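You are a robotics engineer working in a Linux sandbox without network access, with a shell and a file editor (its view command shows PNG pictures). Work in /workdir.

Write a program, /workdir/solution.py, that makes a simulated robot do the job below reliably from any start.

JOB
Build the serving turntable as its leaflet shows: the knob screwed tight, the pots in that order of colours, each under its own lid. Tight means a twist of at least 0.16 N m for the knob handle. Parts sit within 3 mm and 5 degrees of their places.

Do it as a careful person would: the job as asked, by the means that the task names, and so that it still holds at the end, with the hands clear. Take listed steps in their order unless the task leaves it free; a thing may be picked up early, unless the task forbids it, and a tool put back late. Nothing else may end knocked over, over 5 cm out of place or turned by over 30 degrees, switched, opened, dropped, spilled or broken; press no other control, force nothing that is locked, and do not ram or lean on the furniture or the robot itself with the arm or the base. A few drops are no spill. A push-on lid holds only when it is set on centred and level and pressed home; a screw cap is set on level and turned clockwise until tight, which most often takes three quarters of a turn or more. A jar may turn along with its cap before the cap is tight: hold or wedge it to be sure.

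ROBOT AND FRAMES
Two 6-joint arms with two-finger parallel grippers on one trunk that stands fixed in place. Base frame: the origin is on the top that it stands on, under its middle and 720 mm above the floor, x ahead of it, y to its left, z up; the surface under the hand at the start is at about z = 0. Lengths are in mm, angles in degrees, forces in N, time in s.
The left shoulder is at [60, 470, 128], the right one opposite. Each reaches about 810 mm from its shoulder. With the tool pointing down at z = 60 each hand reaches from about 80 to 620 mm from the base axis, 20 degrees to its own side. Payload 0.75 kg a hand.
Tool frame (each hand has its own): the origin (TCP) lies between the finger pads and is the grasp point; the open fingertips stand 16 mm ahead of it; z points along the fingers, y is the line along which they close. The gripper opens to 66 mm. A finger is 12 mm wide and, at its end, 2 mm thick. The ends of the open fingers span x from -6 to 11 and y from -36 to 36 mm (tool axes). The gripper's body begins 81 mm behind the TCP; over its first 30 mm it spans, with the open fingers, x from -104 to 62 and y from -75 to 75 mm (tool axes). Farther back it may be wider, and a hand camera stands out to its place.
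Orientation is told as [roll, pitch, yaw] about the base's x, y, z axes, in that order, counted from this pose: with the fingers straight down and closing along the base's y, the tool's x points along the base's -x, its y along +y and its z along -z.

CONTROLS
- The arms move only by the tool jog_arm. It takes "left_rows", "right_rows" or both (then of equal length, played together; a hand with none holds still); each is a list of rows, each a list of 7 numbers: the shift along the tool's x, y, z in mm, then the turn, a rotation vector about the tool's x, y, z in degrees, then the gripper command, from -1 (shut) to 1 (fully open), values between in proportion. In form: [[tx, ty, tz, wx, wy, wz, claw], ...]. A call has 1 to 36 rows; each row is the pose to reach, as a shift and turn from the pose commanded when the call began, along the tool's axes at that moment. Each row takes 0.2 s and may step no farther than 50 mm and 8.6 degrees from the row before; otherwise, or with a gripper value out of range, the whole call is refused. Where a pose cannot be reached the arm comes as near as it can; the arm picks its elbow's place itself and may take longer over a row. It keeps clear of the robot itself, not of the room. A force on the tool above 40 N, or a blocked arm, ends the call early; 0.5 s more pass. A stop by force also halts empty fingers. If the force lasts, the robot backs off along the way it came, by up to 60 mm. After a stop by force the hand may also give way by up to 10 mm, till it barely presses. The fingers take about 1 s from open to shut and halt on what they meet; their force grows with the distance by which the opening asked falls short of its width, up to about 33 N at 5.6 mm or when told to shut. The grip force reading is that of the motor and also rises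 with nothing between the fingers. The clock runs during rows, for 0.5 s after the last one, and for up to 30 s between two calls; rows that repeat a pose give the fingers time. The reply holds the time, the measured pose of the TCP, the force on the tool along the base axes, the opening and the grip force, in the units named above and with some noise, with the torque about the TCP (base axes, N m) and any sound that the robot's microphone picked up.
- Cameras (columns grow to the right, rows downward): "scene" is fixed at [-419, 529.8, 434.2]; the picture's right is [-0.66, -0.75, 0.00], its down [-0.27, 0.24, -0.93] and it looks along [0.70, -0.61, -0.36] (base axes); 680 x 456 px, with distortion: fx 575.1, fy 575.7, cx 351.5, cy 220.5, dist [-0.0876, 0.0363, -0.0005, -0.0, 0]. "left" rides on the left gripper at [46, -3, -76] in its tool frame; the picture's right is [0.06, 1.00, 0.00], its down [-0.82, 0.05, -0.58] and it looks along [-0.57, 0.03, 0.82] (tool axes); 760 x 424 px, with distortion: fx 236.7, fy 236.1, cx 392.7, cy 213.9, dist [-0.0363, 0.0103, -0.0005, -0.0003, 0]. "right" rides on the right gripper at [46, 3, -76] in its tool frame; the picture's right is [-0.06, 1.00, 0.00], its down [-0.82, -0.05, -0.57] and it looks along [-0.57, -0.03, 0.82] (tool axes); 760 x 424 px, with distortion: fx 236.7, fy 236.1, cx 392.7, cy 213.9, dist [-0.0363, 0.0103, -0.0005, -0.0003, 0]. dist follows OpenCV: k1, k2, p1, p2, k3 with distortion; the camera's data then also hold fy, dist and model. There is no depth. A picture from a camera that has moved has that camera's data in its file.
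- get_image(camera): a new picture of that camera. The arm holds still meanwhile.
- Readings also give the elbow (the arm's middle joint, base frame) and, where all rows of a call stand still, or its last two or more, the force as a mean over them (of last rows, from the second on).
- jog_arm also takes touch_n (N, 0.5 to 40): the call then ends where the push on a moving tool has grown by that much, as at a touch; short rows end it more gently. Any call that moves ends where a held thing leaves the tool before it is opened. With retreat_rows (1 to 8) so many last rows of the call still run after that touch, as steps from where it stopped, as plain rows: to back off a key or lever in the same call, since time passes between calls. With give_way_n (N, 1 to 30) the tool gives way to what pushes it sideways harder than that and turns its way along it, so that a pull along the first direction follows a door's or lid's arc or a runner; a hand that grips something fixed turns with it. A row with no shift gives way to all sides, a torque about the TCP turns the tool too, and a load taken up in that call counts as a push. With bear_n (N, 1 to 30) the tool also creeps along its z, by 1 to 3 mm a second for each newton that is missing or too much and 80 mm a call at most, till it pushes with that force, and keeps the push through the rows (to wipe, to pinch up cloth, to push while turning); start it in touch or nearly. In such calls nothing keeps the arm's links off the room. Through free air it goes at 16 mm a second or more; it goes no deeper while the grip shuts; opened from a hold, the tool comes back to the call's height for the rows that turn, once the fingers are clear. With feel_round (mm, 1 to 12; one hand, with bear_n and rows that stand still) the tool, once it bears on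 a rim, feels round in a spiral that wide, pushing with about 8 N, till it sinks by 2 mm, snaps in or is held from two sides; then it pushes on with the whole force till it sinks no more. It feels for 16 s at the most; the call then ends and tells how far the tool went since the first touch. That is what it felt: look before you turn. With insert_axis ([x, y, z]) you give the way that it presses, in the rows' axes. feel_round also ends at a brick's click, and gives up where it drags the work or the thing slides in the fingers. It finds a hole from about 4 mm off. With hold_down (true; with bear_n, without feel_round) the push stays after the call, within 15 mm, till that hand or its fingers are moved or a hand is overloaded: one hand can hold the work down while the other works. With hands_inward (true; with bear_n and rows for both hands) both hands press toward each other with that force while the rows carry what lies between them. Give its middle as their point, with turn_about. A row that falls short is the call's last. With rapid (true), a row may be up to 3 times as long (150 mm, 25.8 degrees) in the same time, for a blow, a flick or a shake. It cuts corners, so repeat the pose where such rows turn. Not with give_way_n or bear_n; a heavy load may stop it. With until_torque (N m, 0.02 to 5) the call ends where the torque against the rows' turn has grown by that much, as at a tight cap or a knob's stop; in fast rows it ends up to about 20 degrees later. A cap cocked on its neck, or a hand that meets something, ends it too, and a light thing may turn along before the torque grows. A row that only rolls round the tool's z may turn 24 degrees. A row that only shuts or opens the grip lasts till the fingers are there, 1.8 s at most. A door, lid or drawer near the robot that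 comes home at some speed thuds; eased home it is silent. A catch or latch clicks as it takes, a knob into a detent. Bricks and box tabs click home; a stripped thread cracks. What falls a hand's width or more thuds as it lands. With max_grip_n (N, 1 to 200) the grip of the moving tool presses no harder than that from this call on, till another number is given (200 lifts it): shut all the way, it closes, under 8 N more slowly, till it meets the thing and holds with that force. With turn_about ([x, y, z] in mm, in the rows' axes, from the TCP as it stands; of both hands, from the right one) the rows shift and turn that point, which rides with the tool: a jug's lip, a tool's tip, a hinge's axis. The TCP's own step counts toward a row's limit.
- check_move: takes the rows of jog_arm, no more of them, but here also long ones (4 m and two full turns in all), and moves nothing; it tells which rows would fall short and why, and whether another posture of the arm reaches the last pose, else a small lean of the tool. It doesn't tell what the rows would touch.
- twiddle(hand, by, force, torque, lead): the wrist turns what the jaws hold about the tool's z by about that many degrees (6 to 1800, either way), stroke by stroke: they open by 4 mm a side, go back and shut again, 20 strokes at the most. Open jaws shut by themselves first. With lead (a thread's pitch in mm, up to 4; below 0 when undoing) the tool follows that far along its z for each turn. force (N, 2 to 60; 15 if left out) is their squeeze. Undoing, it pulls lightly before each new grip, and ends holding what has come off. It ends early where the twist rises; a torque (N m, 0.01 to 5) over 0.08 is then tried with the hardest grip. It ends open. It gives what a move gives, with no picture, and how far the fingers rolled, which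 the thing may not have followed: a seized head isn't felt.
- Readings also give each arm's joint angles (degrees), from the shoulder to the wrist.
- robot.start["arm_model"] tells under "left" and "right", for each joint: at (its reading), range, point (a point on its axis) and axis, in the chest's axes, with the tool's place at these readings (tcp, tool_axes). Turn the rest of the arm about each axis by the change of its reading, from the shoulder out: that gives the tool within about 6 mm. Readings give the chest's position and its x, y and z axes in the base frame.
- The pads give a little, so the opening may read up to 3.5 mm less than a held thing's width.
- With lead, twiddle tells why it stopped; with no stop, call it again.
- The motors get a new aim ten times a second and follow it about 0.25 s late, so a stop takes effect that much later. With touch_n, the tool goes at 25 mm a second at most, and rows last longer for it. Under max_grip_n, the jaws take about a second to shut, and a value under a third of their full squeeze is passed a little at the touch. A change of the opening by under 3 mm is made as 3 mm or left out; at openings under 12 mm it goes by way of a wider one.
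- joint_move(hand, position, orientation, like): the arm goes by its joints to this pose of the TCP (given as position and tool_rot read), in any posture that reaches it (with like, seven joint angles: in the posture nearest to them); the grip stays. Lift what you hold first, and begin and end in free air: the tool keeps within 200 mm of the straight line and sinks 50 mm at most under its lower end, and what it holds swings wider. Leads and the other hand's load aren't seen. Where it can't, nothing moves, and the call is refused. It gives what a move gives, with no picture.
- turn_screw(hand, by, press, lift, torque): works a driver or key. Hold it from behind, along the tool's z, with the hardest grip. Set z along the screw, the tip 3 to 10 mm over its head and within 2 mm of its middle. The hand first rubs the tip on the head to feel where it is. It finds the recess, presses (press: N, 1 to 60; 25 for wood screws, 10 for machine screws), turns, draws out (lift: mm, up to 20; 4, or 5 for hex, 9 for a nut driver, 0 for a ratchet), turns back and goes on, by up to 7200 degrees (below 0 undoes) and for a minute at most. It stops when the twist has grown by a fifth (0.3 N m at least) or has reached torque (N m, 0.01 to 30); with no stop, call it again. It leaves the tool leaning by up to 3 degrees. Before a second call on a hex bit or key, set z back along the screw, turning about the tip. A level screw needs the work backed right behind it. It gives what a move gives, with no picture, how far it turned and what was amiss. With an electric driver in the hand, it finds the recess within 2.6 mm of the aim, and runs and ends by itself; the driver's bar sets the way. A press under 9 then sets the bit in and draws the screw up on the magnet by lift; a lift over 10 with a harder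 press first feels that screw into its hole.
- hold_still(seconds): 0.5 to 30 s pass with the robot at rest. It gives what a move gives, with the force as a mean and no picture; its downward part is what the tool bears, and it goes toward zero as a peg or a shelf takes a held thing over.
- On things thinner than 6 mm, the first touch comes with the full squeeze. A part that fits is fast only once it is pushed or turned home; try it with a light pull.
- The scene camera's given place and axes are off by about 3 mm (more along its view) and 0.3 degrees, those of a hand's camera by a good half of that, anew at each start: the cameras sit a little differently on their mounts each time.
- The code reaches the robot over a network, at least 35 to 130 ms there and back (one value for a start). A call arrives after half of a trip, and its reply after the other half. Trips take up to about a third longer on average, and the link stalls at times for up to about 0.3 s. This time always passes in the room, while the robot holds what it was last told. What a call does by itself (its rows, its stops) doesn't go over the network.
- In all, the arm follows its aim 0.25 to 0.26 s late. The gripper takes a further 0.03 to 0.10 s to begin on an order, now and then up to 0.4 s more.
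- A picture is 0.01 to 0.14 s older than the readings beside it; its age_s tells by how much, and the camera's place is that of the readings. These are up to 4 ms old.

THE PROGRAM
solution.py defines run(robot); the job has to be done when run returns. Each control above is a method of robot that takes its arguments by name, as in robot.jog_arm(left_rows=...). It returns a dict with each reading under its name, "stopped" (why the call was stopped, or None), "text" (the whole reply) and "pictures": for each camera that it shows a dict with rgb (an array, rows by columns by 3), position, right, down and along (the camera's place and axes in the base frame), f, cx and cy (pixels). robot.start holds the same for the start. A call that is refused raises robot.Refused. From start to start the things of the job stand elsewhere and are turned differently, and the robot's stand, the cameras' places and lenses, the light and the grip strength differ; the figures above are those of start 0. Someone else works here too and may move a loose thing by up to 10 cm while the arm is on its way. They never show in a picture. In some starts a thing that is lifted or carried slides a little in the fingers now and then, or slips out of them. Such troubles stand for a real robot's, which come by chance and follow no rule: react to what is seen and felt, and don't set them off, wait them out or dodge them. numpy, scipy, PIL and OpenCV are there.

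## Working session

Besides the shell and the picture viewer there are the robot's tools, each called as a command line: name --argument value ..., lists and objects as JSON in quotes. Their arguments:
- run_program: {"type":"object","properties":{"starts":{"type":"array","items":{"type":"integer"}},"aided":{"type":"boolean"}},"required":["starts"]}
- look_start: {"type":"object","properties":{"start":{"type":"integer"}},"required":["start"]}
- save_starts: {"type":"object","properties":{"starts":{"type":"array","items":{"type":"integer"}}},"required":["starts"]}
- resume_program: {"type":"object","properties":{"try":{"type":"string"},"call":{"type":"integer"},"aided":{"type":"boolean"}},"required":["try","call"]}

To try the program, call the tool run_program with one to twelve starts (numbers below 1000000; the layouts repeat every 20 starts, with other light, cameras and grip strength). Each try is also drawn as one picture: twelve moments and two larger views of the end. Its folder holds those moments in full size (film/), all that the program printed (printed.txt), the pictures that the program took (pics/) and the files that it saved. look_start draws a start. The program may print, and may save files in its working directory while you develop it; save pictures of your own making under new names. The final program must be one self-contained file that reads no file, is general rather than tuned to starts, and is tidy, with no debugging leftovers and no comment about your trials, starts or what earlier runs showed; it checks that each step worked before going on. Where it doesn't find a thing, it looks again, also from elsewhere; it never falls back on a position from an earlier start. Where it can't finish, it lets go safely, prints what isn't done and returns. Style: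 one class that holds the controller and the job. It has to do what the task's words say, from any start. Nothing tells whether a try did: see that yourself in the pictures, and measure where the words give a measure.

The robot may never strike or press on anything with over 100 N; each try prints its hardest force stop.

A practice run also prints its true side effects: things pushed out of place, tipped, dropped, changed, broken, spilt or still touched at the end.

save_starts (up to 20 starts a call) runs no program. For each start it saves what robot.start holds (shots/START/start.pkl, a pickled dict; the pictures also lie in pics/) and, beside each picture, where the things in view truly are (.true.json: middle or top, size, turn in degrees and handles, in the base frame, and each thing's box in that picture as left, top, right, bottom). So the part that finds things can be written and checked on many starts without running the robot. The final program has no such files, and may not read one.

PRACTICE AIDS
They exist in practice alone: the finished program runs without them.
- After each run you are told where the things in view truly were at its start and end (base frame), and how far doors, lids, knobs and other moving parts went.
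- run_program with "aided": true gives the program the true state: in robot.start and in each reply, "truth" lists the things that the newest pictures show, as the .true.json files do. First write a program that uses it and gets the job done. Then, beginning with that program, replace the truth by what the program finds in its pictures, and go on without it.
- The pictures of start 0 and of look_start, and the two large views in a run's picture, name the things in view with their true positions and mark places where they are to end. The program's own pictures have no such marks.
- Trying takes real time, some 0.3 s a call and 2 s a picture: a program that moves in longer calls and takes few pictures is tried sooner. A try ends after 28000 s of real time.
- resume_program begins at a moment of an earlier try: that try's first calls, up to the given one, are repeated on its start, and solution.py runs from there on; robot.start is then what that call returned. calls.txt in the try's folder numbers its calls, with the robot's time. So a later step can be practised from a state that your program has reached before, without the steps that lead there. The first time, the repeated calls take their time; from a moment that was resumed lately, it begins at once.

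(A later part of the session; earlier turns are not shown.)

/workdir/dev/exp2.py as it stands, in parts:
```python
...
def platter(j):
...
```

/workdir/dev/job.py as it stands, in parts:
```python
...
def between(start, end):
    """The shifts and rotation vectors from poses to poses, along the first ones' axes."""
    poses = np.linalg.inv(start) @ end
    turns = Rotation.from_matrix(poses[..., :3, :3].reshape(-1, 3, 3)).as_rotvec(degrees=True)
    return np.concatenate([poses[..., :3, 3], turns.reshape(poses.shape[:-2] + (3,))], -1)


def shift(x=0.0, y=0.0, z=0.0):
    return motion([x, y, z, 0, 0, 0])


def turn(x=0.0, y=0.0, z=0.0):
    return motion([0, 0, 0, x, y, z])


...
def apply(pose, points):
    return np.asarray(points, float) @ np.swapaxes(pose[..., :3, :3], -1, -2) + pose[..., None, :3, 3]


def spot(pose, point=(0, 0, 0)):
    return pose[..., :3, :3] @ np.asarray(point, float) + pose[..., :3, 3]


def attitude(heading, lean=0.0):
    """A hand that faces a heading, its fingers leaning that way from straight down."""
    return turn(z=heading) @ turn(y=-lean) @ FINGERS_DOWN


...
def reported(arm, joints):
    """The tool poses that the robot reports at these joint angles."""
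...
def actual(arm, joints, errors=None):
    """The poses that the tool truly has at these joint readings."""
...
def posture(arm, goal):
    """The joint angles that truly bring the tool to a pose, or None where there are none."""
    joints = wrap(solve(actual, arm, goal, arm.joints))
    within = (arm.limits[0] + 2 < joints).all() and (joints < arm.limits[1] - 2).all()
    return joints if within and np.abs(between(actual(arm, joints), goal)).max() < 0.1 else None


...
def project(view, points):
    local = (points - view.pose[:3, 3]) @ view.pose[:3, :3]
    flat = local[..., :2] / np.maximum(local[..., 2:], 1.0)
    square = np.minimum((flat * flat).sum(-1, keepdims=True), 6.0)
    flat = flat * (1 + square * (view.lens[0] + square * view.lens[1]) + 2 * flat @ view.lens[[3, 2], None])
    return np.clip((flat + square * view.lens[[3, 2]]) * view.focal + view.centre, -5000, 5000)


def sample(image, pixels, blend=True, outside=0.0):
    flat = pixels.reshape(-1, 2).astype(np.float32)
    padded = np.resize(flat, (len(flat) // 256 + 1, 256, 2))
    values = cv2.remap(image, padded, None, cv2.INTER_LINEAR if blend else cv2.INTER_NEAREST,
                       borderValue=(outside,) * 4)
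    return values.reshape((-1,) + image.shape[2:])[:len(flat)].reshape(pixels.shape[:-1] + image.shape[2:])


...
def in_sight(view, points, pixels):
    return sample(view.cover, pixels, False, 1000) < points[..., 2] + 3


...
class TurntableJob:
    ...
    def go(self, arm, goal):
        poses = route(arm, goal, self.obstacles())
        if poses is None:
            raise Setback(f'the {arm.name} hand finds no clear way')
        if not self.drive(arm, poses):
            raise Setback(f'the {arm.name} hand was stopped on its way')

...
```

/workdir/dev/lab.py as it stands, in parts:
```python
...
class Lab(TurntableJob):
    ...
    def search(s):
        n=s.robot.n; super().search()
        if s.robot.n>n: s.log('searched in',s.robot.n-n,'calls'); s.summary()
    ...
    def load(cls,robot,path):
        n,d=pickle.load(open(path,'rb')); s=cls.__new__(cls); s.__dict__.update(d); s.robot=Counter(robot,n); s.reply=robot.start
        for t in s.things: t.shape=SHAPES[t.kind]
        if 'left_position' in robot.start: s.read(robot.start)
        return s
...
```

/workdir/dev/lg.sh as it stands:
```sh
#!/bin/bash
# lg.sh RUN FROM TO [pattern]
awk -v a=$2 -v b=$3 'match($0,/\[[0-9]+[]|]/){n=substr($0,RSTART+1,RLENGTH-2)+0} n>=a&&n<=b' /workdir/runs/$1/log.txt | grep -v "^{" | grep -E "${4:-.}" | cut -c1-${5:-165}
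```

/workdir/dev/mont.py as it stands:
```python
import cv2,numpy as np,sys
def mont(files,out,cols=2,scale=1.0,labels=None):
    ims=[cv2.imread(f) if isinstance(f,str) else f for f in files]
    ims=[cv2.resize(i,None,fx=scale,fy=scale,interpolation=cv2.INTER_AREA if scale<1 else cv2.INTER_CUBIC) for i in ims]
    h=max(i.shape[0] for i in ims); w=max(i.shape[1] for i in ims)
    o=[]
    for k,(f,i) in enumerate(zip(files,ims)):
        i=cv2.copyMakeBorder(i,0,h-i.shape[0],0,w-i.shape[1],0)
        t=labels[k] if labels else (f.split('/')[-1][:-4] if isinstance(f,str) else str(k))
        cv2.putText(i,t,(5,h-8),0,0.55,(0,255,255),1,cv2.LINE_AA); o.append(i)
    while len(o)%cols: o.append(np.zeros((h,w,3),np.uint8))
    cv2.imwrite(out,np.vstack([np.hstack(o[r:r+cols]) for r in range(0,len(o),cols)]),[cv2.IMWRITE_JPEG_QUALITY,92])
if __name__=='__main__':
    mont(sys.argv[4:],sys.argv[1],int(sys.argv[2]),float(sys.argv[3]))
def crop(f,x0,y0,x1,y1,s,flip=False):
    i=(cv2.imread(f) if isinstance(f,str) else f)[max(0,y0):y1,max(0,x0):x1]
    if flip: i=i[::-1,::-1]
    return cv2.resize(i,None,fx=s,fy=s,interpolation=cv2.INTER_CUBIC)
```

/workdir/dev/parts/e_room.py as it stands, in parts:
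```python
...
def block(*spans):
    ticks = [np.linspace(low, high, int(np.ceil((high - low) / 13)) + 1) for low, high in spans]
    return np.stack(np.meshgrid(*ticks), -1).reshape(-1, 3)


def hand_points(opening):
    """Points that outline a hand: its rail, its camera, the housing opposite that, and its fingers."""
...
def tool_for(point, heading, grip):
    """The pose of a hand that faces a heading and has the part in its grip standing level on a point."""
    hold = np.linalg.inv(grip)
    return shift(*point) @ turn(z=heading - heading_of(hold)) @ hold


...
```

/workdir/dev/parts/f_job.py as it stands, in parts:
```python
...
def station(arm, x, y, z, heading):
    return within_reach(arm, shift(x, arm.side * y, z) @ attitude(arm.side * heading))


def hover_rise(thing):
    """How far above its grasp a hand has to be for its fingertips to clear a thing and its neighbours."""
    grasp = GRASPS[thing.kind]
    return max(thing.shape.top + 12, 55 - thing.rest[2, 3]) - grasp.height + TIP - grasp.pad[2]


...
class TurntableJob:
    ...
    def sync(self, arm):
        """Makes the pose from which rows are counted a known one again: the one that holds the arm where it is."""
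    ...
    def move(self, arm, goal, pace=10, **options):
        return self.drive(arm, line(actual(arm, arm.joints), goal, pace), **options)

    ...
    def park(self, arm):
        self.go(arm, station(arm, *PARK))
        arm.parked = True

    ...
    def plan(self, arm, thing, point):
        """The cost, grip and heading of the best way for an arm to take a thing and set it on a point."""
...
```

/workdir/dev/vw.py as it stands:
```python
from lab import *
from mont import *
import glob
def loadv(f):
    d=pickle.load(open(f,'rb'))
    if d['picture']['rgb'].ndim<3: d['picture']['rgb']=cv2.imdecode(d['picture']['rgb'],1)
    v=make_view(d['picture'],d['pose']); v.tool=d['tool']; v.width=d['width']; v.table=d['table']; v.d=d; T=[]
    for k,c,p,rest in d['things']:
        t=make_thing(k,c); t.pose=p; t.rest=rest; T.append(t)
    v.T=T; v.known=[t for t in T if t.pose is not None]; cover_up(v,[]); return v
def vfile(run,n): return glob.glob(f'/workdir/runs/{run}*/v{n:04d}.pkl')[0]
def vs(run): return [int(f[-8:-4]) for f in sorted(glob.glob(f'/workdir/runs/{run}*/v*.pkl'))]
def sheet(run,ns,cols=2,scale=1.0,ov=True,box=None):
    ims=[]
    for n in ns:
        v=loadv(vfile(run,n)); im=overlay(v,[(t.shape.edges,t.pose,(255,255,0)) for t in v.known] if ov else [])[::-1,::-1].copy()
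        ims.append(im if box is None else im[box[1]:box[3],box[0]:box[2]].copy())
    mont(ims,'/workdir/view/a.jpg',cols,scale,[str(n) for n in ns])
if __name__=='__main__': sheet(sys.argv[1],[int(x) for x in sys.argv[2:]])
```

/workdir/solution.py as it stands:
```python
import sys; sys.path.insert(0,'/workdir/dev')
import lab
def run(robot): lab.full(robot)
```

View /workdir/view/a.jpg

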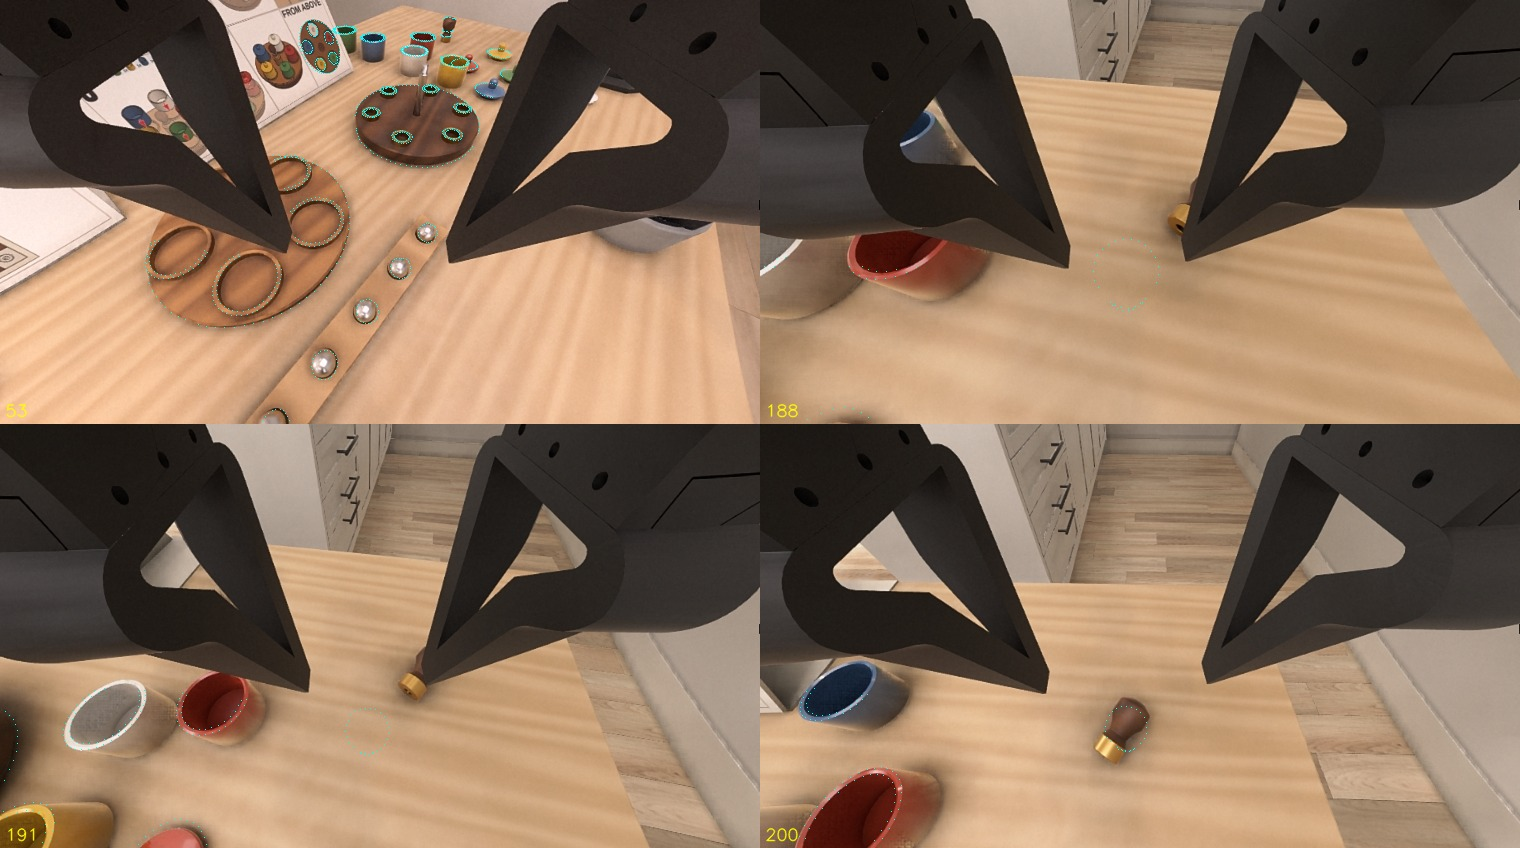

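```bash
cd /workdir/dev && python - <<'EOF'
from vw import *
ims=[];L=[]
for n in vs('022_start8'):
    if not 52<n<189: continue
    v=loadv(vfile('022_start8',n)); P=np.array([[470,-400,25.]]); p=project(v,P)
    if not in_sight(v,P,p)[0]: continue
    p=p[0].astype(int); im=np.pad(v.picture['rgb'][...,::-1],((60,60),(60,60),(0,0)))[p[1]+20:p[1]+100,p[0]+10:p[0]+110]
    ims.append(cv2.resize(im,None,fx=2.4,fy=2.4,interpolation=cv2.INTER_CUBIC)[::-1,::-1].copy()); L.append(str(n))
print(L); mont(ims,'/workdir/view/a.jpg',6,1.0,L)
EOF
```

```text
['53', '55', '68', '102', '111', '118', '123', '159', '161', '162', '164', '174', '185', '188']
```

View /workdir/view/a.jpg

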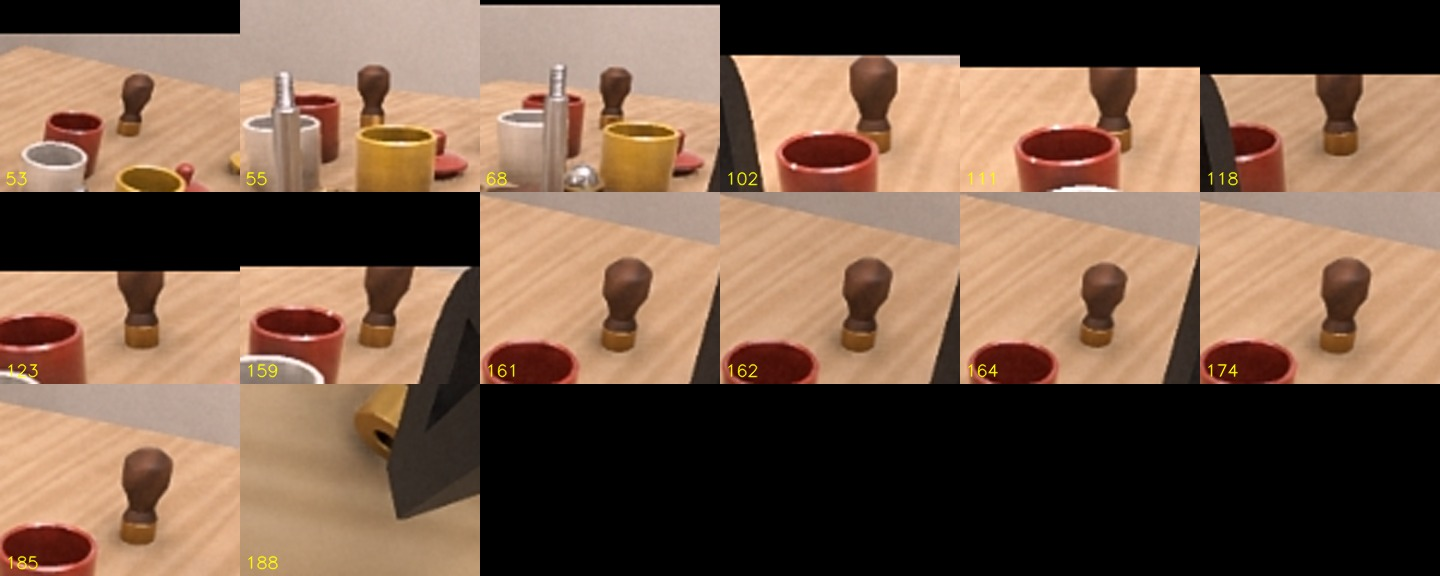

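```bash
cd /workdir/dev && ./lg.sh 022_start6 136 146 | grep -v "see \|^chest\|^right_elb"; ./lg.sh 022_start7 378 389 | grep -v "see \|^chest\|^right_elb"; grep -rn "check_move" --include=*.py --include=*.txt -l /workdir | head; cat > exp1.py <<'EOF'
from lab import *
def run(robot):
    s=Lab.load(robot,'/workdir/runs/022_start8/ck_185.pkl'); a=s.right
    s.park(s.left); a.opening=48
    def tr():
        r=robot.get_image(camera='right')
        return [(t.get('middle'),) for t in r['truth'] if 'knob' in str(t.get('name',t))]
    print(tr())
    _,grip,h=s.plan(a,s.knob,spot(s.platter.pose@shift(z=54)))
    goal=tool_for(spot(s.knob.pose),h,grip)
    for z in (160,130,100,80,60,45,hover_rise(s.knob)):
        s.move(a,shift(z=z)@goal,12); print(z,spot(actual(a,a.joints)),tr())
    r=robot.check_move(right_rows=[[0,0,-30,0,0,0,1],[0,300,-30,0,0,0,1],[330,330,-30,0,0,0,1]])
    print({k:v for k,v in r.items() if k!='pictures'})
    r=robot.check_move(right_rows=[[0,0,-30,0,0,0,1]])
    print({k:v for k,v in r.items() if k!='pictures'})
EOF
printf "import sys; sys.path.insert(0,'/workdir/dev')\nfrom exp1 import run\n" > ../solution.py
```

```text
[138|229s] insert ball at [337.8  53.   47.7] err [-0.4  2.3  3.9] rot [-0.2  0.1  0.4] w 18.3 F [-5.1, 8.5, 0.1] T [-0.14, -0.12, -0.03]
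[138|229s]   inserted True
[141|231s] look left [338.3  53.   79.7]
=== STEP 141 placed 5 real 201
  [142] jog_arm STOP 
left joints allow a turn about the tool's z of: [200.0, -140.0]
[143|237s] SETBACK the left hand was stopped on its way
=== STEP 144 placed 5 real 204
  [145] jog_arm STOP 
left joints allow a turn about the tool's z of: [200.0, -140.0]
[146|242s] SETBACK the left hand was stopped on its way
=== STEP 147 placed 5 real 206
[378|644s] look right [292.2 -69.8 143.4]
[380|647s] look right [330.7 -10.8 198.2]
[382|651s] look right [331.5 -13.  203.5]
=== STEP 382 placed 15 real 535
[384|656s] look right [ 151.2 -354.8   71.8]
  [385] jog_arm STOP  body; short by 6.0 mm and 0.0 degrees)
right joints allow a turn about the tool's z of: [0.0, -30.0]
[386|659s] SETBACK the hand did not get round the white lid
=== STEP 387 placed 15 real 541
  [388] jog_arm STOP  body; short by 3.0 mm and 3.0 degrees)
right joints allow a turn about the tool's z of: [0.0, -80.0]
[389|664s] SETBACK the right hand was stopped on its way
=== STEP 390 placed 15 real 543
```

resume_program --try "022_start8" --call 185 --aided true

```text
start 8: the program ran to its end; ended at 326 s after 18 calls; force stops 0; side effects: none; picture: runs/023_start8/film.png
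truly, at the start (base frame, mm): turntable base middle [305.0, -5.0, 50.0], turned -77.0 degrees; steel ball middle [194.0, 442.0, 21.0], turned -92.0 degrees; steel ball middle [192.0, 390.0, 21.0], turned -92.0 degrees; steel ball middle [190.0, 338.0, 21.0], turned -92.0 degrees; steel ball middle [188.0, 286.0, 21.0], turned -92.0 degrees; steel ball middle [186.0, 234.0, 21.0], turned -92.0 degrees; steel ball middle [184.0, 182.0, 21.0], turned -92.0 degrees; platter middle [357.0, 284.0, 22.0], turned -92.0 degrees; relish pot middle [412.0, -176.0, 21.0], turned -88.0 degrees; pot lid middle [93.0, -288.0, 16.0], turned -110.0 degrees; relish pot middle [523.0, -180.0, 21.0], turned -84.0 degrees; pot lid middle [241.0, -186.0, 16.0], turned -87.0 degrees; relish pot middle [325.0, -181.0, 21.0], turned -85.0 degrees; pot lid middle [284.0, -372.0, 16.0], turned -91.0 degrees; relish pot middle [605.0, -177.0, 21.0], turned -103.0 degrees; pot lid middle [222.0, -280.0, 16.0], turned -66.0 degrees
truly, at the end (base frame, mm): turntable base middle [305.0, -5.0, 50.0], turned -77.0 degrees; platter middle [304.0, -6.0, 64.0], turned -123.0 degrees; relish pot middle [412.0, -176.0, 21.0], turned -88.0 degrees; pot lid middle [93.0, -288.0, 16.0], turned -110.0 degrees; relish pot middle [523.0, -180.0, 21.0], turned -84.0 degrees; pot lid middle [241.0, -186.0, 16.0], turned -87.0 degrees; relish pot middle [325.0, -181.0, 21.0], turned -85.0 degrees; pot lid middle [284.0, -372.0, 16.0], turned -91.0 degrees; relish pot middle [605.0, -177.0, 21.0], turned -103.0 degrees; pot lid middle [222.0, -280.0, 16.0], turned -66.0 degrees; relish pot middle [436.0, -256.0, 21.0], turned -96.0 degrees; pot lid middle [323.0, -262.0, 16.0], turned -107.0 degrees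; knob handle middle [504.0, -429.0, 15.0], turned -105.0 degrees; ball block middle [189.0, 311.0, 8.0], turned -92.0 degrees; rosette middle [280.0, 530.0, 8.0], turned -90.0 degrees; rosette middle [220.0, 530.0, 8.0], turned -90.0 degrees
1.0], 'size': [56.0, 56.0, 42.0], 'yaw': -103.0, 'tilt': 0, 'foot_top_z': [0.0, 42.0]}, {'name': 'pot lid', 'centre': [222.0, -280.0, 16.0], 'size': [56.0, 56.0, 31.0], 'yaw': -66.0, 'tilt': 0, 'foot_top_z': [0.0, 31.0]}]}
{'stopped': None, 'text': 'every row is in reach', 'every row is in reach': '', 'truth': [{'name': 'turntable base', 'centre': [305.0, -5.0, 50.0], 'size': [200.0, 200.0, 99.0], 'yaw': -77.0, 'tilt': 0, 'foot_top_z': [0.0, 99.0]}, {'name': 'steel ball', 'centre': [289.0, 68.0, 32.0], 'size': [20.0, 20.0, 20.0], 'yaw': -142.0, 'tilt': 2, 'foot_top_z': [22.0, 42.0]}, {'name': 'steel ball', 'centre': [234.0, 17.0, 32.0], 'size': [20.0, 20.0, 20.0], 'yaw': -116.0, 'tilt': 3, 'foot_top_z': [21.0, 43.0]}, {'name': 'steel ball', 'centre': [360.0, 46.0, 32.0], 'size': [20.0, 20.0, 20.0], 'yaw': -144.0, 'tilt': 52, 'foot_top_z': [15.0, 49.0]}, {'name': 'steel ball', 'centre': [249.0, -56.0, 32.0], 'size': [20.0, 20.0, 20.0], 'yaw': -115.0, 'tilt': 7, 'foot_top_z': [21.0, 43.0]}, {'name': 'steel ball', 'centre': [376.0, -27.0, 32.0], 'size': [20.0, 20.0, 20.0], 'yaw': -76.0, 'tilt': 2, 'foot_top_z': [22.0, 42.0]}, {'name': 'steel ball', 'centre': [321.0, -78.0, 32.0], 'size': [20.0, 20.0, 20.0], 'yaw': -68.0, 'tilt': 2, 'foot_top_z': [22.0, 42.0]}, {'name': 'platter', 'centre': [304.0, -6.0, 64.0], 'size': [227.0, 229.0, 44.0], 'yaw': -123.0, 'tilt': 0, 'foot_top_z': [42.0, 86.0]}, {'name': 'relish pot', 'centre': [412.0, -176.0, 21.0], 'size': [56.0, 56.0, 42.0], 'yaw': -88.0, 'tilt': 0, 'foot_top_z': [0.0, 42.0]}, {'name':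 'pot lid', 'centre': [93.0, -288.0, 16.0], 'size': [56.0, 56.0, 31.0], 'yaw': -110.0, 'tilt': 0, 'foot_top_z': [0.0, 31.0]}, {'name': 'relish pot', 'centre': [523.0, -180.0, 21.0], 'size': [56.0, 56.0, 42.0], 'yaw': -84.0, 'tilt': 0, 'foot_top_z': [0.0, 42.0]}, {'name': 'pot lid', 'centre': [241.0, -186.0, 16.0], 'size': [56.0, 56.0, 31.0], 'yaw': -87.0, 'tilt': 0, 'foot_top_z': [0.0, 31.0]}, {'name': 'relish pot', 'centre': [325.0, -181.0, 21.0], 'size': [56.0, 56.0, 42.0], 'yaw': -85.0, 'tilt': 0, 'foot_top_z': [0.0, 42.0]}, {'name': 'pot lid', 'centre': [284.0, -372.0, 16.0], 'size': [56.0, 56.0, 31.0], 'yaw': -91.0, 'tilt': 0, 'foot_top_z': [0.0, 31.0]}, {'name': 'relish pot', 'centre': [605.0, -177.0, 21.0], 'size': [56.0, 56.0, 42.0], 'yaw': -103.0, 'tilt': 0, 'foot_top_z': [0.0, 42.0]}, {'name': 'pot lid', 'centre': [222.0, -280.0, 16.0], 'size': [56.0, 56.0, 31.0], 'yaw': -66.0, 'tilt': 0, 'foot_top_z': [0.0, 31.0]}]}
```

```bash
cd /workdir/dev && sed "s/'truth'.*//" ../runs/023_start8/printed.txt | cut -c1-900; cat ../runs/023_start8/calls.txt | tail -19 | tr '\n' ';'; ls ../runs/023_start8/pics; python - <<'EOF'
import glob,cv2
from mont import *
fs=sorted(glob.glob('/workdir/runs/023_start8/pics/*right.png'))
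mont([cv2.imread(f)[::-1,::-1][120:380,200:600].copy() for f in fs],'/workdir/view/a.jpg',4,1.0,[f[-14:-10] for f in fs])
EOF
```

```text
[]
160 [ 444.2 -377.3  208.6] []
130 [ 445.3 -376.8  179.9] []
100 [ 444.2 -377.   150.9] []
80 [ 445.2 -376.9  130.3] []
60 [ 444.4 -376.8  108.8] []
45 [ 445.4 -376.6   95.8] []
32.0 [ 445.  -378.4   81.9] []
{'stopped': None, 'text': 'every row is in reach', 'every row is in reach': '', 
{'stopped': None, 'text': 'every row is in reach', 'every row is in reach': '', 
185 309.5 s get_image;186 313.3 s jog_arm;187 313.4 s get_image;188 317.3 s jog_arm;189 317.4 s get_image;190 319.0 s jog_arm;191 319.0 s get_image;192 320.6 s jog_arm;193 320.6 s get_image;194 322.0 s jog_arm;195 322.1 s get_image;196 323.4 s jog_arm;197 323.5 s get_image;198 324.8 s jog_arm;199 324.9 s get_image;200 326.2 s jog_arm;201 326.3 s get_image;202 326.3 s check_move;203 326.4 s check_move;219_left.json
219_left.png
221_right.json
221_right.png
223_right.json
223_right.png
225_right.json
225_right.png
227_right.json
227_right.png
229_right.json
229_right.png
231_right.json
231_right.png
233_right.json
233_right.png
236_right.json
236_right.png
```

View /workdir/view/a.jpg

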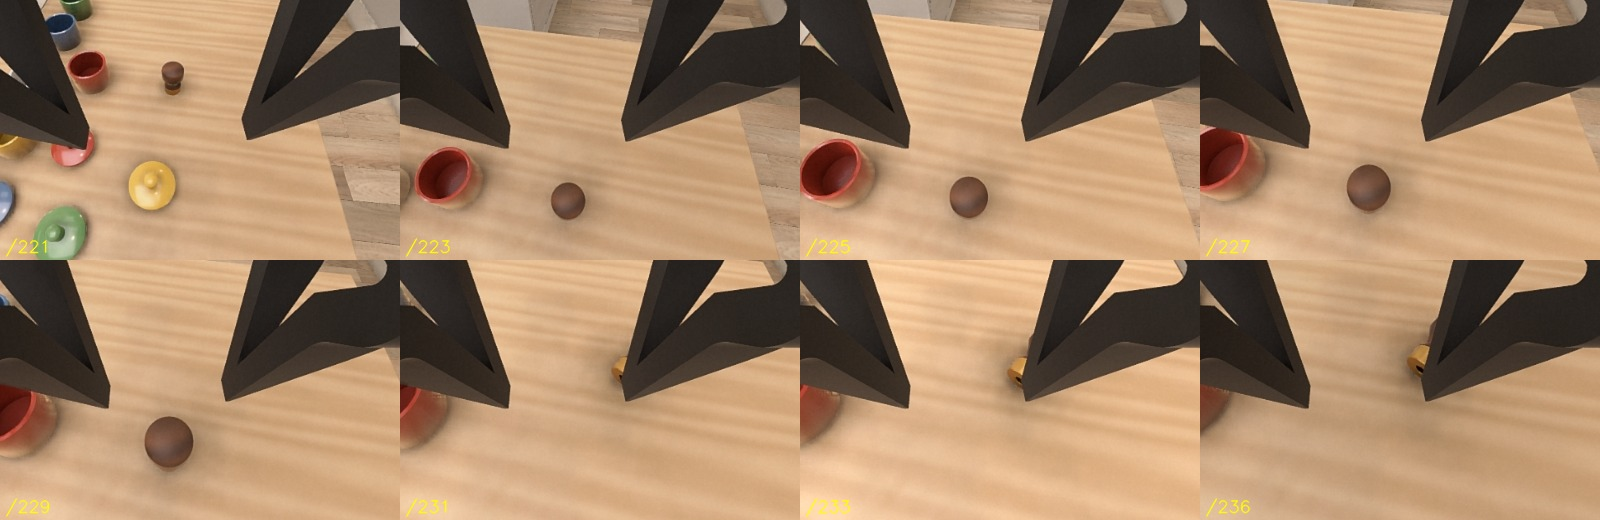

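```bash
cd /workdir/dev && cat > exp1.py <<'EOF'
from lab import *
def run(robot):
    s=Lab.load(robot,'/workdir/runs/022_start8/ck_185.pkl'); a=s.right
    s.park(s.left); s.go(a,station(a,250,330,200,0)); s.sync(a)
    out=[]
    def chk(goal,tag):
        j=posture(a,goal)
        if j is None: out.append((tag,None,'no posture')); return
        up=posture(a,shift(z=60)@goal)
        if up is None: up=j
        js=np.vstack([np.linspace(a.aim,up,7)[1:],np.linspace(up,j,3)[1:]])
        rows=np.c_[between(reported(a,a.aim),reported(a,js)),np.zeros(len(js))]
        t=robot.check_move(right_rows=rows.tolist())['text']; out.append((tag,j,t))
    for d in (90,110,130,150,170):
        for lean in (-30,-20,-10,0,15):
            for roll in (0,45,90,135):
                chk(shift(*a.shoulder[:2],18)@turn(z=50)@shift(x=d)@turn(y=-lean)@attitude(roll),('foot',d,lean,roll))
    for x,y in ((66,-58),(80,-80),(100,-40),(120,-10),(90,-110)):
        for lean in (0,20,40):
            for h in range(0,181,20):
                chk(shift(x,y,30)@attitude(h,lean),('pole',x,y,lean,h))
    pickle.dump((out,a),open('chk.pkl','wb'))
    print(robot.start.get('text','')[:10]); print([o[2] for o in out if 'short' in o[2]][:2])
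EOF
```

```text
(no output)
```

resume_program --try "022_start8" --call 185

```text
start 8: the program ran to its end; ended at 329 s after 253 calls; force stops 0; side effects: none; picture: runs/024_start8/film.png
truly, at the start (base frame, mm): turntable base middle [305.0, -5.0, 50.0], turned -77.0 degrees; steel ball middle [194.0, 442.0, 21.0], turned -92.0 degrees; steel ball middle [192.0, 390.0, 21.0], turned -92.0 degrees; steel ball middle [190.0, 338.0, 21.0], turned -92.0 degrees; steel ball middle [188.0, 286.0, 21.0], turned -92.0 degrees; steel ball middle [186.0, 234.0, 21.0], turned -92.0 degrees; steel ball middle [184.0, 182.0, 21.0], turned -92.0 degrees; platter middle [357.0, 284.0, 22.0], turned -92.0 degrees; relish pot middle [412.0, -176.0, 21.0], turned -88.0 degrees; pot lid middle [93.0, -288.0, 16.0], turned -110.0 degrees; relish pot middle [523.0, -180.0, 21.0], turned -84.0 degrees; pot lid middle [241.0, -186.0, 16.0], turned -87.0 degrees; relish pot middle [325.0, -181.0, 21.0], turned -85.0 degrees; pot lid middle [284.0, -372.0, 16.0], turned -91.0 degrees; relish pot middle [605.0, -177.0, 21.0], turned -103.0 degrees; pot lid middle [222.0, -280.0, 16.0], turned -66.0 degrees
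truly, at the end (base frame, mm): turntable base middle [305.0, -5.0, 50.0], turned -77.0 degrees; platter middle [304.0, -6.0, 64.0], turned -123.0 degrees; relish pot middle [412.0, -176.0, 21.0], turned -88.0 degrees; pot lid middle [93.0, -288.0, 16.0], turned -110.0 degrees; relish pot middle [523.0, -180.0, 21.0], turned -84.0 degrees; pot lid middle [241.0, -186.0, 16.0], turned -87.0 degrees; relish pot middle [325.0, -181.0, 21.0], turned -85.0 degrees; pot lid middle [284.0, -372.0, 16.0], turned -91.0 degrees; relish pot middle [605.0, -177.0, 21.0], turned -103.0 degrees; pot lid middle [222.0, -280.0, 16.0], turned -66.0 degrees; relish pot middle [436.0, -256.0, 21.0], turned -96.0 degrees; pot lid middle [323.0, -262.0, 16.0], turned -107.0 degrees; knob handle middle [432.0, -384.0, 27.0], turned -58.0 degrees; ball block middle [189.0, 311.0, 8.0], turned -92.0 degrees; rosette middle [280.0, 530.0, 8.0], turned -90.0 degrees; rosette middle [220.0, 530.0, 8.0], turned -90.0 degrees
taken
["right hand would fall short: row 5, 6, 7, 8 (row 5: the arm would meet the robot's body; short by 7.0 mm and 2.0 degrees; no clear posture reaches the last pose from here)", "right hand would fall short: row 6, 7, 8 (row 6: the arm would meet the robot's body; short by 33.0 mm and 17.0 degrees; no clear posture reaches the last pose from here)"]
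```

```bash
cd /workdir/dev && cat > c1.py <<'EOF'
from lab import *
import re
out,a=pickle.load(open('/workdir/runs/024_start8/chk.pkl','rb'))
def code(j,t):
    if j is None: return '-'
    if 'short' not in t: return '.'
    rows=[int(x) for x in re.search(r'row ([\d, ]+) \(',t)[1].split(',')]
    return ('B' if 'body' in t else 'x')+str(rows[0])+('' if 8 in rows else '?')
from collections import defaultdict,Counter as C
T=defaultdict(list)
for tag,j,t in out:
    if tag[0]=='foot': T[tag[:2]].append((' |' if tag[3]==0 else '')+code(j,t).rjust(3))
    else: T[tag[:4]].append(code(j,t).rjust(3))
for k,v in T.items(): print(str(k).ljust(26),' '.join(v))
print(C(re.sub(r'[\d.]+','N',t.split('(')[-1]) for _,j,t in out))
print(a.limits,a.shoulder)
EOF
python c1.py
```

```text
('foot', 90)                | B5  B6  B6  B6  | B5  B6  B6  B6  | B5  B5  B5  B6  | B6  B5  B5  B6  | B6  B5  B5  B5
('foot', 110)               | B6  B6  B6  B6  | B6  B6  B6  B6  | B6  B6  B6  B6  | B6  B5  B6  B6  | B6  B5  B5  B5
('foot', 130)               |  .  B6  B7  B6  |  .  B6  B6  B6  |  .  B6  B6  B6  | B8  B6  B5  B6  | B7  B6  B5  B5
('foot', 150)               |  .  B6  B7  B6  |  .  B6  B6  B6  |  .  B6  B6  B6  |  .  B6  B6  B6  | B8  B6  B6  B6
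('foot', 170)               |  .   .   .  x6  |  .   .   .  x6  |  .   .  B8  x6  |  .  B8  B7  x6  | B8  B7  B6  x6
('pole', 66, -58, 0)         .  B7  B8  B8  B8   .  B7  B6  B6  x6
('pole', 66, -58, 20)       B7  B7  B8  B8   .   .   .   .   .  x6
('pole', 66, -58, 40)       B6  B6  B8  B8   .   .   .   .   .  x6
('pole', 80, -80, 0)         .   .   .   .   .   .  B8  B7   .  x6
('pole', 80, -80, 20)        .   .   .   .   .   .   .   .   .  x6
('pole', 80, -80, 40)       B7  B8   .   .   .   .   .   .   .  x6
('pole', 100, -40, 0)        .   .   .   .   .   .   .  B8  B7  x6
('pole', 100, -40, 20)       .   .  B8   .   .   .   .   .   .  x6
('pole', 100, -40, 40)      B6  B7  B7   .   .   .   .   .   .  x6
('pole', 120, -10, 0)        .   .   .   .   .   .   .   .   .  x6
('pole', 120, -10, 20)       .   .   .   .   .   .   .   .   .  x6
('pole', 120, -10, 40)      B6  B8  B8   .   .   .   .   .   .  x6
('pole', 90, -110, 0)        .   .   .   .   .   .   .   .   .  x6
('pole', 90, -110, 20)       .   .   .   .   .   .   .   .   .  x6
('pole', 90, -110, 40)       .   .   .   .   .   .   .   .   .  x6
Counter({'every row is in reach': 123, "row N: the arm would meet the robot's body; short by N mm and N degrees; no clear posture reaches the last pose from here)": 67, 'N is at the shoulder); short by N mm and N degrees; another posture of the arm reaches the last pose)': 17, "row N: the arm would meet the robot's body; short by N mm and N degrees; no clear posture reaches the last pose from here; it does with the tool turned by [-N, N, -N] degrees about the base axes)": 14, "row N: the arm would meet the robot's body; short by N mm and N degrees; no clear posture reaches the last pose from here; it does with the tool turned by [N, N, N] degrees about the base axes)": 8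, "row N: the arm would meet the robot's body; short by N mm and N degrees; no clear posture reaches the last pose from here; it does with the tool turned by [N, N, -N] degrees about the base axes)": 6, "row N: the arm would meet the robot's body; short by N mm and N degrees; no clear posture reaches the last pose from here; it does with the tool turned by [-N, -N, N] degrees about the base axes)": 4, "row N: the arm would meet the robot's body; short by N mm and N degrees; no clear posture reaches the last pose from here; it does with the tool turned by [-N, N, N] degrees about the base axes)": 3, "row N: the arm would meet the robot's body; short by N mm and N degrees; no clear posture reaches the last pose from here; it does with the tool turned by [N, -N, N] degrees about the base axes)": 3, "row N: the arm would meet the robot's body; short by N mm and N degrees; another posture of the arm reaches the last pose)": 1, 'N is at the shoulder); short by N mm and N degrees; no clear posture reaches the last pose from here; it does with the tool turned by [-N, -N, N] degrees about the base axes)': 1, "row N: the arm would meet the robot's body; short by N mm and N degrees; no clear posture reaches the last pose from here; it does with the tool turned by [-N, -N, -N] degrees about the base axes)": 1, 'N is at the shoulder); short by N mm and N degrees; no clear posture reaches the last pose from here; it does with the tool turned by [-N, N, -N] degrees about the base axes)': 1, 'N is at the shoulder); short by N mm and N degrees; no clear posture reaches the last pose from here; it does with the tool turned by [N, N, N] degrees about the base axes)': 1})
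[[-175. -104.    2. -175. -105. -175.]
 [ 175.   70.  178.  175.  126.  175.]] [  60.  -469.9  128. ]
```

```bash
cd /workdir/dev && cat > c2.py <<'EOF'
from lab import *
import re
out,a=pickle.load(open('/workdir/runs/024_start8/chk.pkl','rb'))
S={'foot':[],'pole':[]}
for tag,j,t in out:
    if j is None or 'shoulder' in t: continue
    rows=[int(x) for x in re.search(r'row ([\d, ]+) \(',t)[1].split(',')] if 'short' in t else [9]
    up=posture(a,shift(z=60)@actual(a,j)); js=np.vstack([np.linspace(a.aim,up,7)[1:],np.linspace(up,j,3)[1:]])
    for r in range(4,min(rows[0],8)+1): S[tag[0]].append((reported(a,js[r-1]),r<rows[0],tag,r,js[r-1]))
pickle.dump(S,open('chk_S.pkl','wb'))
pts=np.vstack([hand_points(33),block((-104,62),(-12,12),(-111,-111)),block((-28,28),(-75,75),(-111,-111))])
for nm,(cx,cy) in (('foot',(60,-470)),('pole',(0,0))):
    P=np.array([apply(s[0],pts) for s in S[nm]]); ok=np.array([s[1] for s in S[nm]]); best=[]
    for dx in range(-30,31,5):
      for dy in range(-30,31,5):
        rad=np.hypot(P[...,0]-cx-dx,P[...,1]-cy-dy)
        for top in (60,80,100,120,140,160,180,220,600):
            m=np.where(P[...,2]<top,rad,999).min(1)
            for R in range(20,140,2): best.append((((m>R)!=ok).sum(),dx,dy,top,R))
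    best.sort(); print(nm,len(ok),(~ok).sum(),best[:8])
    _,dx,dy,top,R=best[0]; rad=np.hypot(P[...,0]-cx-dx,P[...,1]-cy-dy); m=np.where(P[...,2]<top,rad,999)
    for s,mm,k in zip(S[nm],m.min(1),m.argmin(1)):
        if (mm>R)!=s[1]: print('  ',s[2],s[3],s[1],round(mm-R),pts[k],s[4])
EOF
python c2.py
```

```text
foot 315 79 [(np.int64(38), -5, -30, 80, 134), (np.int64(38), -5, -25, 80, 130), (np.int64(38), 5, -10, 80, 112), (np.int64(38), 10, -10, 80, 126), (np.int64(38), 10, -5, 80, 122), (np.int64(38), 15, -5, 80, 102), (np.int64(38), 15, 5, 80, 94), (np.int64(38), 20, 0, 80, 112)]
   ('foot', 90, -30, 0) 5 False 2 [-2.  16.5 16. ] [ 48.2 -21.1 142.7  -2.2  85.5   4.4]
   ('foot', 90, -20, 0) 5 False 3 [-2.  18.5 16. ] [ 48.3 -29.1 145.5  -2.3  82.4   4.5]
   ('foot', 90, -10, 0) 5 False 865 [-28. -75. -76.] [ 48.5 -37.7 148.4  -2.4  79.6   4.6]
   ('foot', 90, -10, 45) 5 False 865 [-28. -75. -76.] [ 48.5 -37.7 148.4  -2.4  79.6 -32.9]
   ('foot', 90, -10, 90) 5 False 865 [-28. -75. -76.] [ 48.5 -37.7 148.4  -2.4  79.6 -70.4]
   ('foot', 90, 0, 45) 5 False 865 [-28. -75. -76.] [ 48.7 -46.8 151.4  -2.5  77.5 -32.6]
   ('foot', 90, 0, 90) 5 False 865 [-28. -75. -76.] [ 48.7 -46.8 151.4  -2.5  77.4 -70.1]
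   ('foot', 90, 15, 45) 5 False 865 [-28. -75. -76.] [ 49.9 -62.2 155.8  -3.1  75.9 -31.4]
   ('foot', 90, 15, 90) 5 False 865 [-28. -75. -76.] [ 49.9 -62.2 155.8  -3.1  75.9 -68.9]
   ('foot', 90, 15, 135) 5 False 865 [-28. -75. -76.] [  49.9  -62.2  155.8   -3.1   75.8 -106.4]
   ('foot', 110, 0, 45) 5 False 865 [-28. -75. -76.] [ 48.6 -41.6 149.5  -2.5  74.1 -32.8]
   ('foot', 110, 15, 45) 5 False 865 [-28. -75. -76.] [ 49.2 -55.7 154.8  -2.9  70.5 -32.1]
   ('foot', 110, 15, 90) 5 False 865 [-28. -75. -76.] [ 49.2 -55.7 154.8  -2.9  70.4 -69.6]
   ('foot', 110, 15, 135) 5 False 865 [-28. -75. -76.] [  49.2  -55.7  154.8   -2.9   70.4 -107.1]
   ('foot', 130, -30, 90) 6 True -8 [-2.  18.5 16. ] [ 50.4 -12.4 140.4  -2.3  84.3 -91.7]
   ('foot', 130, 0, 90) 5 False 865 [-28. -75. -76.] [ 48.5 -36.7 147.5  -2.5  71.3 -70.3]
   ('foot', 130, 15, 90) 5 False 865 [-28. -75. -76.] [ 48.8 -49.6 153.3  -2.9  65.8 -69.9]
   ('foot', 130, 15, 135) 5 False 865 [-28. -75. -76.] [  48.8  -49.6  153.3   -2.9   65.7 -107.4]
   ('foot', 150, -30, 45) 6 False 11 [ 9.  18.5 16. ] [ 50.4  -8.7 136.6  -2.3  84.4 -46.7]
   ('foot', 150, -30, 90) 7 False 14 [-2.  18.5 16. ] [ 50.3  -3.7 138.8  -2.3  77.2 -91.7]
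   ('foot', 150, -30, 135) 6 False 16 [-2.  18.5 16. ] [  50.3   -8.7  136.6   -2.3   84.3 -136.7]
   ('foot', 150, -20, 45) 6 False 11 [ 9.  18.5 16. ] [ 50.4 -16.8 141.   -2.4  78.1 -46.7]
   ('foot', 150, -20, 90) 6 False 12 [-2.  18.5 16. ] [ 50.4 -16.8 141.   -2.4  78.1 -91.7]
   ('foot', 150, -20, 135) 6 False 16 [-2.  18.5 16. ] [  50.4  -16.8  141.    -2.4   78.  -136.7]
   ('foot', 150, -10, 45) 6 False 13 [ 9.  18.5 16. ] [ 50.5 -25.2 145.6  -2.5  71.9 -46.6]
   ('foot', 150, -10, 90) 6 False 14 [-2.  18.5 16. ] [ 50.5 -25.2 145.6  -2.5  71.8 -91.5]
   ('foot', 150, -10, 135) 6 False 15 [-4.6 25.   3. ] [  50.5  -25.2  145.6   -2.5   71.8 -136.6]
   ('foot', 150, 0, 45) 6 False 9 [12.2 25.   3. ] [ 50.7 -33.9 150.5  -2.6  65.7 -46.4]
   ('foot', 150, 0, 90) 6 False 10 [ 3.8 25.   3. ] [ 50.7 -34.  150.5  -2.6  65.7 -91.4]
   ('foot', 150, 0, 135) 6 False 15 [-4.6 25.   3. ] [  50.7  -34.   150.5   -2.6   65.6 -136.4]
   ('foot', 150, 15, 45) 6 False 1 [ 15.5  31.5 -10. ] [ 51.  -48.  158.2  -2.9  57.  -46. ]
   ('foot', 150, 15, 90) 6 False 2 [  4.1  31.5 -10. ] [ 51.  -48.  158.2  -2.9  57.  -90.9]
   ('foot', 150, 15, 135) 6 False 7 [ -7.2  31.5 -10. ] [  51.   -48.   158.2   -2.9   56.9 -136. ]
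   ('foot', 170, -10, 90) 8 False 16 [ -4.3  51.  -49. ] [ 50.3 -10.8 148.3  -2.6  54.8 -91.5]
   ('foot', 170, 0, 45) 8 False 8 [ 17.   57.5 -62. ] [ 50.4 -18.4 154.4  -2.7  46.4 -46.4]
   ('foot', 170, 0, 90) 7 False 20 [ -0.9  38.  -23. ] [ 50.5 -23.7 151.   -2.7  55.  -91.4]
   ('foot', 170, 15, 45) 7 False 3 [ 17.  51. -49.] [ 50.7 -35.7 159.8  -3.1  43.2 -45.9]
   ('foot', 170, 15, 90) 6 False 22 [  4.1  31.5 -10. ] [ 50.8 -41.8 155.8  -2.9  53.2 -91.1]
pole 654 28 [(np.int64(15), -20, -10, 100, 44), (np.int64(15), -20, -5, 100, 48), (np.int64(15), -5, -5, 100, 28), (np.int64(15), 0, -10, 100, 24), (np.int64(15), 5, -15, 100, 22), (np.int64(15), 5, -10, 100, 20), (np.int64(15), 10, -15, 100, 20), (np.int64(16), -10, -5, 100, 32)]
   ('pole', 66, -58, 0, 20) 7 False 17 [ 17.   44.5 -36. ] [89.4 18.1 99.9 -2.7 64.9 67.4]
   ('pole', 66, -58, 0, 120) 7 False 38 [-12.4  44.5 -36. ] [ 89.4  18.1  99.9  -2.8  64.9 -32.5]
   ('pole', 66, -58, 0, 140) 6 False 56 [ -7.2  16.5 -10. ] [ 89.5  15.5  97.4  -2.8  69.9 -52.6]
   ('pole', 66, -58, 0, 160) 6 False 53 [ -7.2 -24.  -10. ] [ 89.5  15.5  97.4  -2.8  69.9 -72.6]
   ('pole', 66, -58, 20, 20) 7 False 2 [ 17.  51. -49.] [ 98.7  16.2 105.6 -26.5  59.5  89.6]
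   ('pole', 66, -58, 40, 20) 6 False 16 [ 17.  38. -23.] [107.5  15.3 108.  -48.2  66.6 108.7]
   ('pole', 66, -58, 40, 40) 7 True -13 [ 16.8  75.  -76. ] [105.8  12.3 119.8 -58.8  48.  104. ]
   ('pole', 80, -80, 0, 120) 8 False 48 [-28.  50. -76.] [ 87.3  17.3 107.7  -2.8  57.8 -34.6]
   ('pole', 80, -80, 0, 140) 7 False 74 [-12.4  16.5 -36. ] [ 87.3  14.5 105.3  -2.8  63.  -54.6]
   ('pole', 80, -80, 20, 20) 8 True -7 [ 28.  75. -76.] [ 97.1  15.5 113.5 -28.6  52.3  91.7]
   ('pole', 80, -80, 40, 20) 7 True -16 [ 28.  75. -76.] [106.4  15.  115.6 -51.7  61.1 114.4]
   ('pole', 100, -40, 0, 140) 8 False 50 [-28.  25. -76.] [ 84.9  23.8  97.1  -2.8  61.9 -57. ]
   ('pole', 100, -40, 0, 160) 7 False 74 [-12.4  16.5 -36. ] [ 84.9  21.3  94.6  -2.8  66.8 -77. ]
   ('pole', 120, -10, 40, 0) 6 False 13 [ 62.  12. -66.] [ 98.6  28.4  86.7 -43.4  79.2 110.3]
   ('pole', 90, -110, 40, 0) 8 True -11 [  28.   75. -111.] [105.4  20.5 114.2 -45.4  68.3 128.6]
```

```bash
cd /workdir && ls shots | sort -n | tr '\n' ' '; python - <<'EOF'
import json,glob,numpy as np
for s in range(20):
    T={}
    for d in glob.glob('/workdir/shots/*'):
        if int(d.split('/')[-1])==s:
            for f in glob.glob(d+'/**/*.true.json',recursive=True):
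                j=json.load(open(f)); j=j if isinstance(j,list) else j.get('things',j)
                for t in j:
                    c=t.get('centre') or t.get('middle')
                    if c and t['name'] in('steel ball','pot lid','relish pot','knob handle','platter','turntable base'): T[(t['name'],round(c[0]),round(c[1]))]=c
    if not T: continue
    foot=sorted((round(np.hypot(x-60,abs(y)-470)),n[-4:],x,y) for n,x,y in T)[:2]; pole=sorted((round(np.hypot(x,y)),n[-4:],x,y) for n,x,y in T)[:1]
    print(s,len(T),'foot',foot,'pole',pole,'base',[k[1:] for k in T if k[0]=='turntable base'],'knob',[k[1:] for k in T if k[0]=='knob handle'])
EOF
```

```text
0 1 2 3 4 5 6 7 8 9 10 11 12 13 14 15 16 17 18 19 0 16 foot [(151, ' lid', 119, -331), (163, 'ball', 147, 332)] pole [(177, 'ball', 162, 72)] base [(356, -89)] knob []
1 16 foot [(140, ' lid', 153, -366), (215, 'ball', 153, 276)] pole [(189, 'ball', 176, 70)] base [(343, -9)] knob []
2 16 foot [(184, ' lid', 97, -290), (199, ' lid', 219, -350)] pole [(191, ' lid', 145, -124)] base [(317, -62)] knob []
3 16 foot [(153, ' lid', 111, -326), (168, 'ball', 189, 362)] pole [(203, 'ball', 176, 102)] base [(351, -13)] knob []
4 16 foot [(154, ' lid', 200, -405), (157, 'ball', 168, 356)] pole [(146, ' lid', 92, -113)] base [(341, -70)] knob []
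5 16 foot [(169, 'ball', 108, 308), (173, ' lid', 186, -351)] pole [(132, 'ball', 123, 48)] base [(322, 10)] knob []
6 16 foot [(157, ' lid', 95, -317), (170, 'ball', 123, 312)] pole [(133, 'ball', 77, 109)] base [(331, -21)] knob []
7 16 foot [(136, ' lid', 142, -361), (149, 'ball', 92, 324)] pole [(131, ' lid', 123, -46)] base [(345, 4)] knob []
8 16 foot [(137, 'ball', 194, 442), (154, 'ball', 192, 390)] pole [(259, 'ball', 184, 182)] base [(305, -5)] knob []
9 16 foot [(138, ' lid', 196, -445), (152, ' lid', 161, -356)] pole [(209, 'ball', 192, 83)] base [(275, -95)] knob []
10 16 foot [(185, 'ball', 94, 288), (197, ' lid', 208, -340)] pole [(144, 'ball', 140, 32)] base [(345, -5)] knob []
11 16 foot [(146, ' lid', 146, -352), (192, 'ball', 159, 305)] pole [(195, ' lid', 152, -122)] base [(369, -4)] knob []
12 16 foot [(151, ' lid', 211, -459), (161, 'ball', 169, 351)] pole [(208, 'ball', 187, 92)] base [(350, -75)] knob []
13 16 foot [(180, 'ball', 133, 306), (189, ' lid', 222, -373)] pole [(130, ' lid', 109, -70)] base [(327, -3)] knob []
14 16 foot [(208, ' lid', 247, -380), (229, 'ball', 204, 292)] pole [(115, 'ball', 103, 52)] base [(350, 2)] knob []
15 16 foot [(149, 'ball', 22, 326), (160, ' lid', 198, -389)] pole [(174, 'ball', 145, 97)] base [(322, 6)] knob []
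16 16 foot [(170, 'ball', 141, 321), (184, ' lid', 213, -367)] pole [(100, 'ball', 72, 70)] base [(361, 9)] knob []
17 16 foot [(155, ' lid', 214, -485), (185, 'ball', 166, 318)] pole [(217, 'ball', 208, 62)] base [(285, -87)] knob []
18 16 foot [(198, 'ball', 195, 325), (224, ' lid', 125, -256)] pole [(151, ' lid', 117, -96)] base [(340, -5)] knob []
19 16 foot [(158, ' lid', 172, -358), (233, 'ball', 211, 292)] pole [(147, 'ball', 141, 42)] base [(367, 16)] knob []
```

```bash
cd /workdir/dev && python - <<'EOF'
from vw import *
ims=[];L=[]
print([n for n in vs('022_start8') if n>190])
for n in (196,198,200,206,208,210):
    v=loadv(vfile('022_start8',n)); print(n,spot(v.pose))
    c=np.array([511.,-424.]); s=5
    xs,ys=np.meshgrid(np.arange(-45,45,1/s),np.arange(-45,45,1/s))
    P=np.dstack([c[0]+xs,c[1]-ys,np.full_like(xs,15)])
    im=sample(v.picture['rgb'][...,::-1].copy(),project(v,P))
    for k in range(0,450,50): im[k,::5]=0; im[::5,k]=0
    ims.append(im); L.append(str(n))
mont(ims,'/workdir/view/a.jpg',3,1.0,L)
EOF
```

```text
[191, 194, 196, 198, 200, 202, 204, 206, 208, 210, 212, 214, 216, 218, 220, 222, 225, 227, 229, 231, 233, 235, 237, 239, 241, 243]
196 [ 396.6 -386.1  234.9]
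198 [ 343.6 -398.8  295. ]
200 [ 460.5 -429.7  234.3]
206 [ 234.9 -297.1  315. ]
208 [ 183.6 -427.1  335.9]
210 [ 456.5 -432.2  235.2]
```

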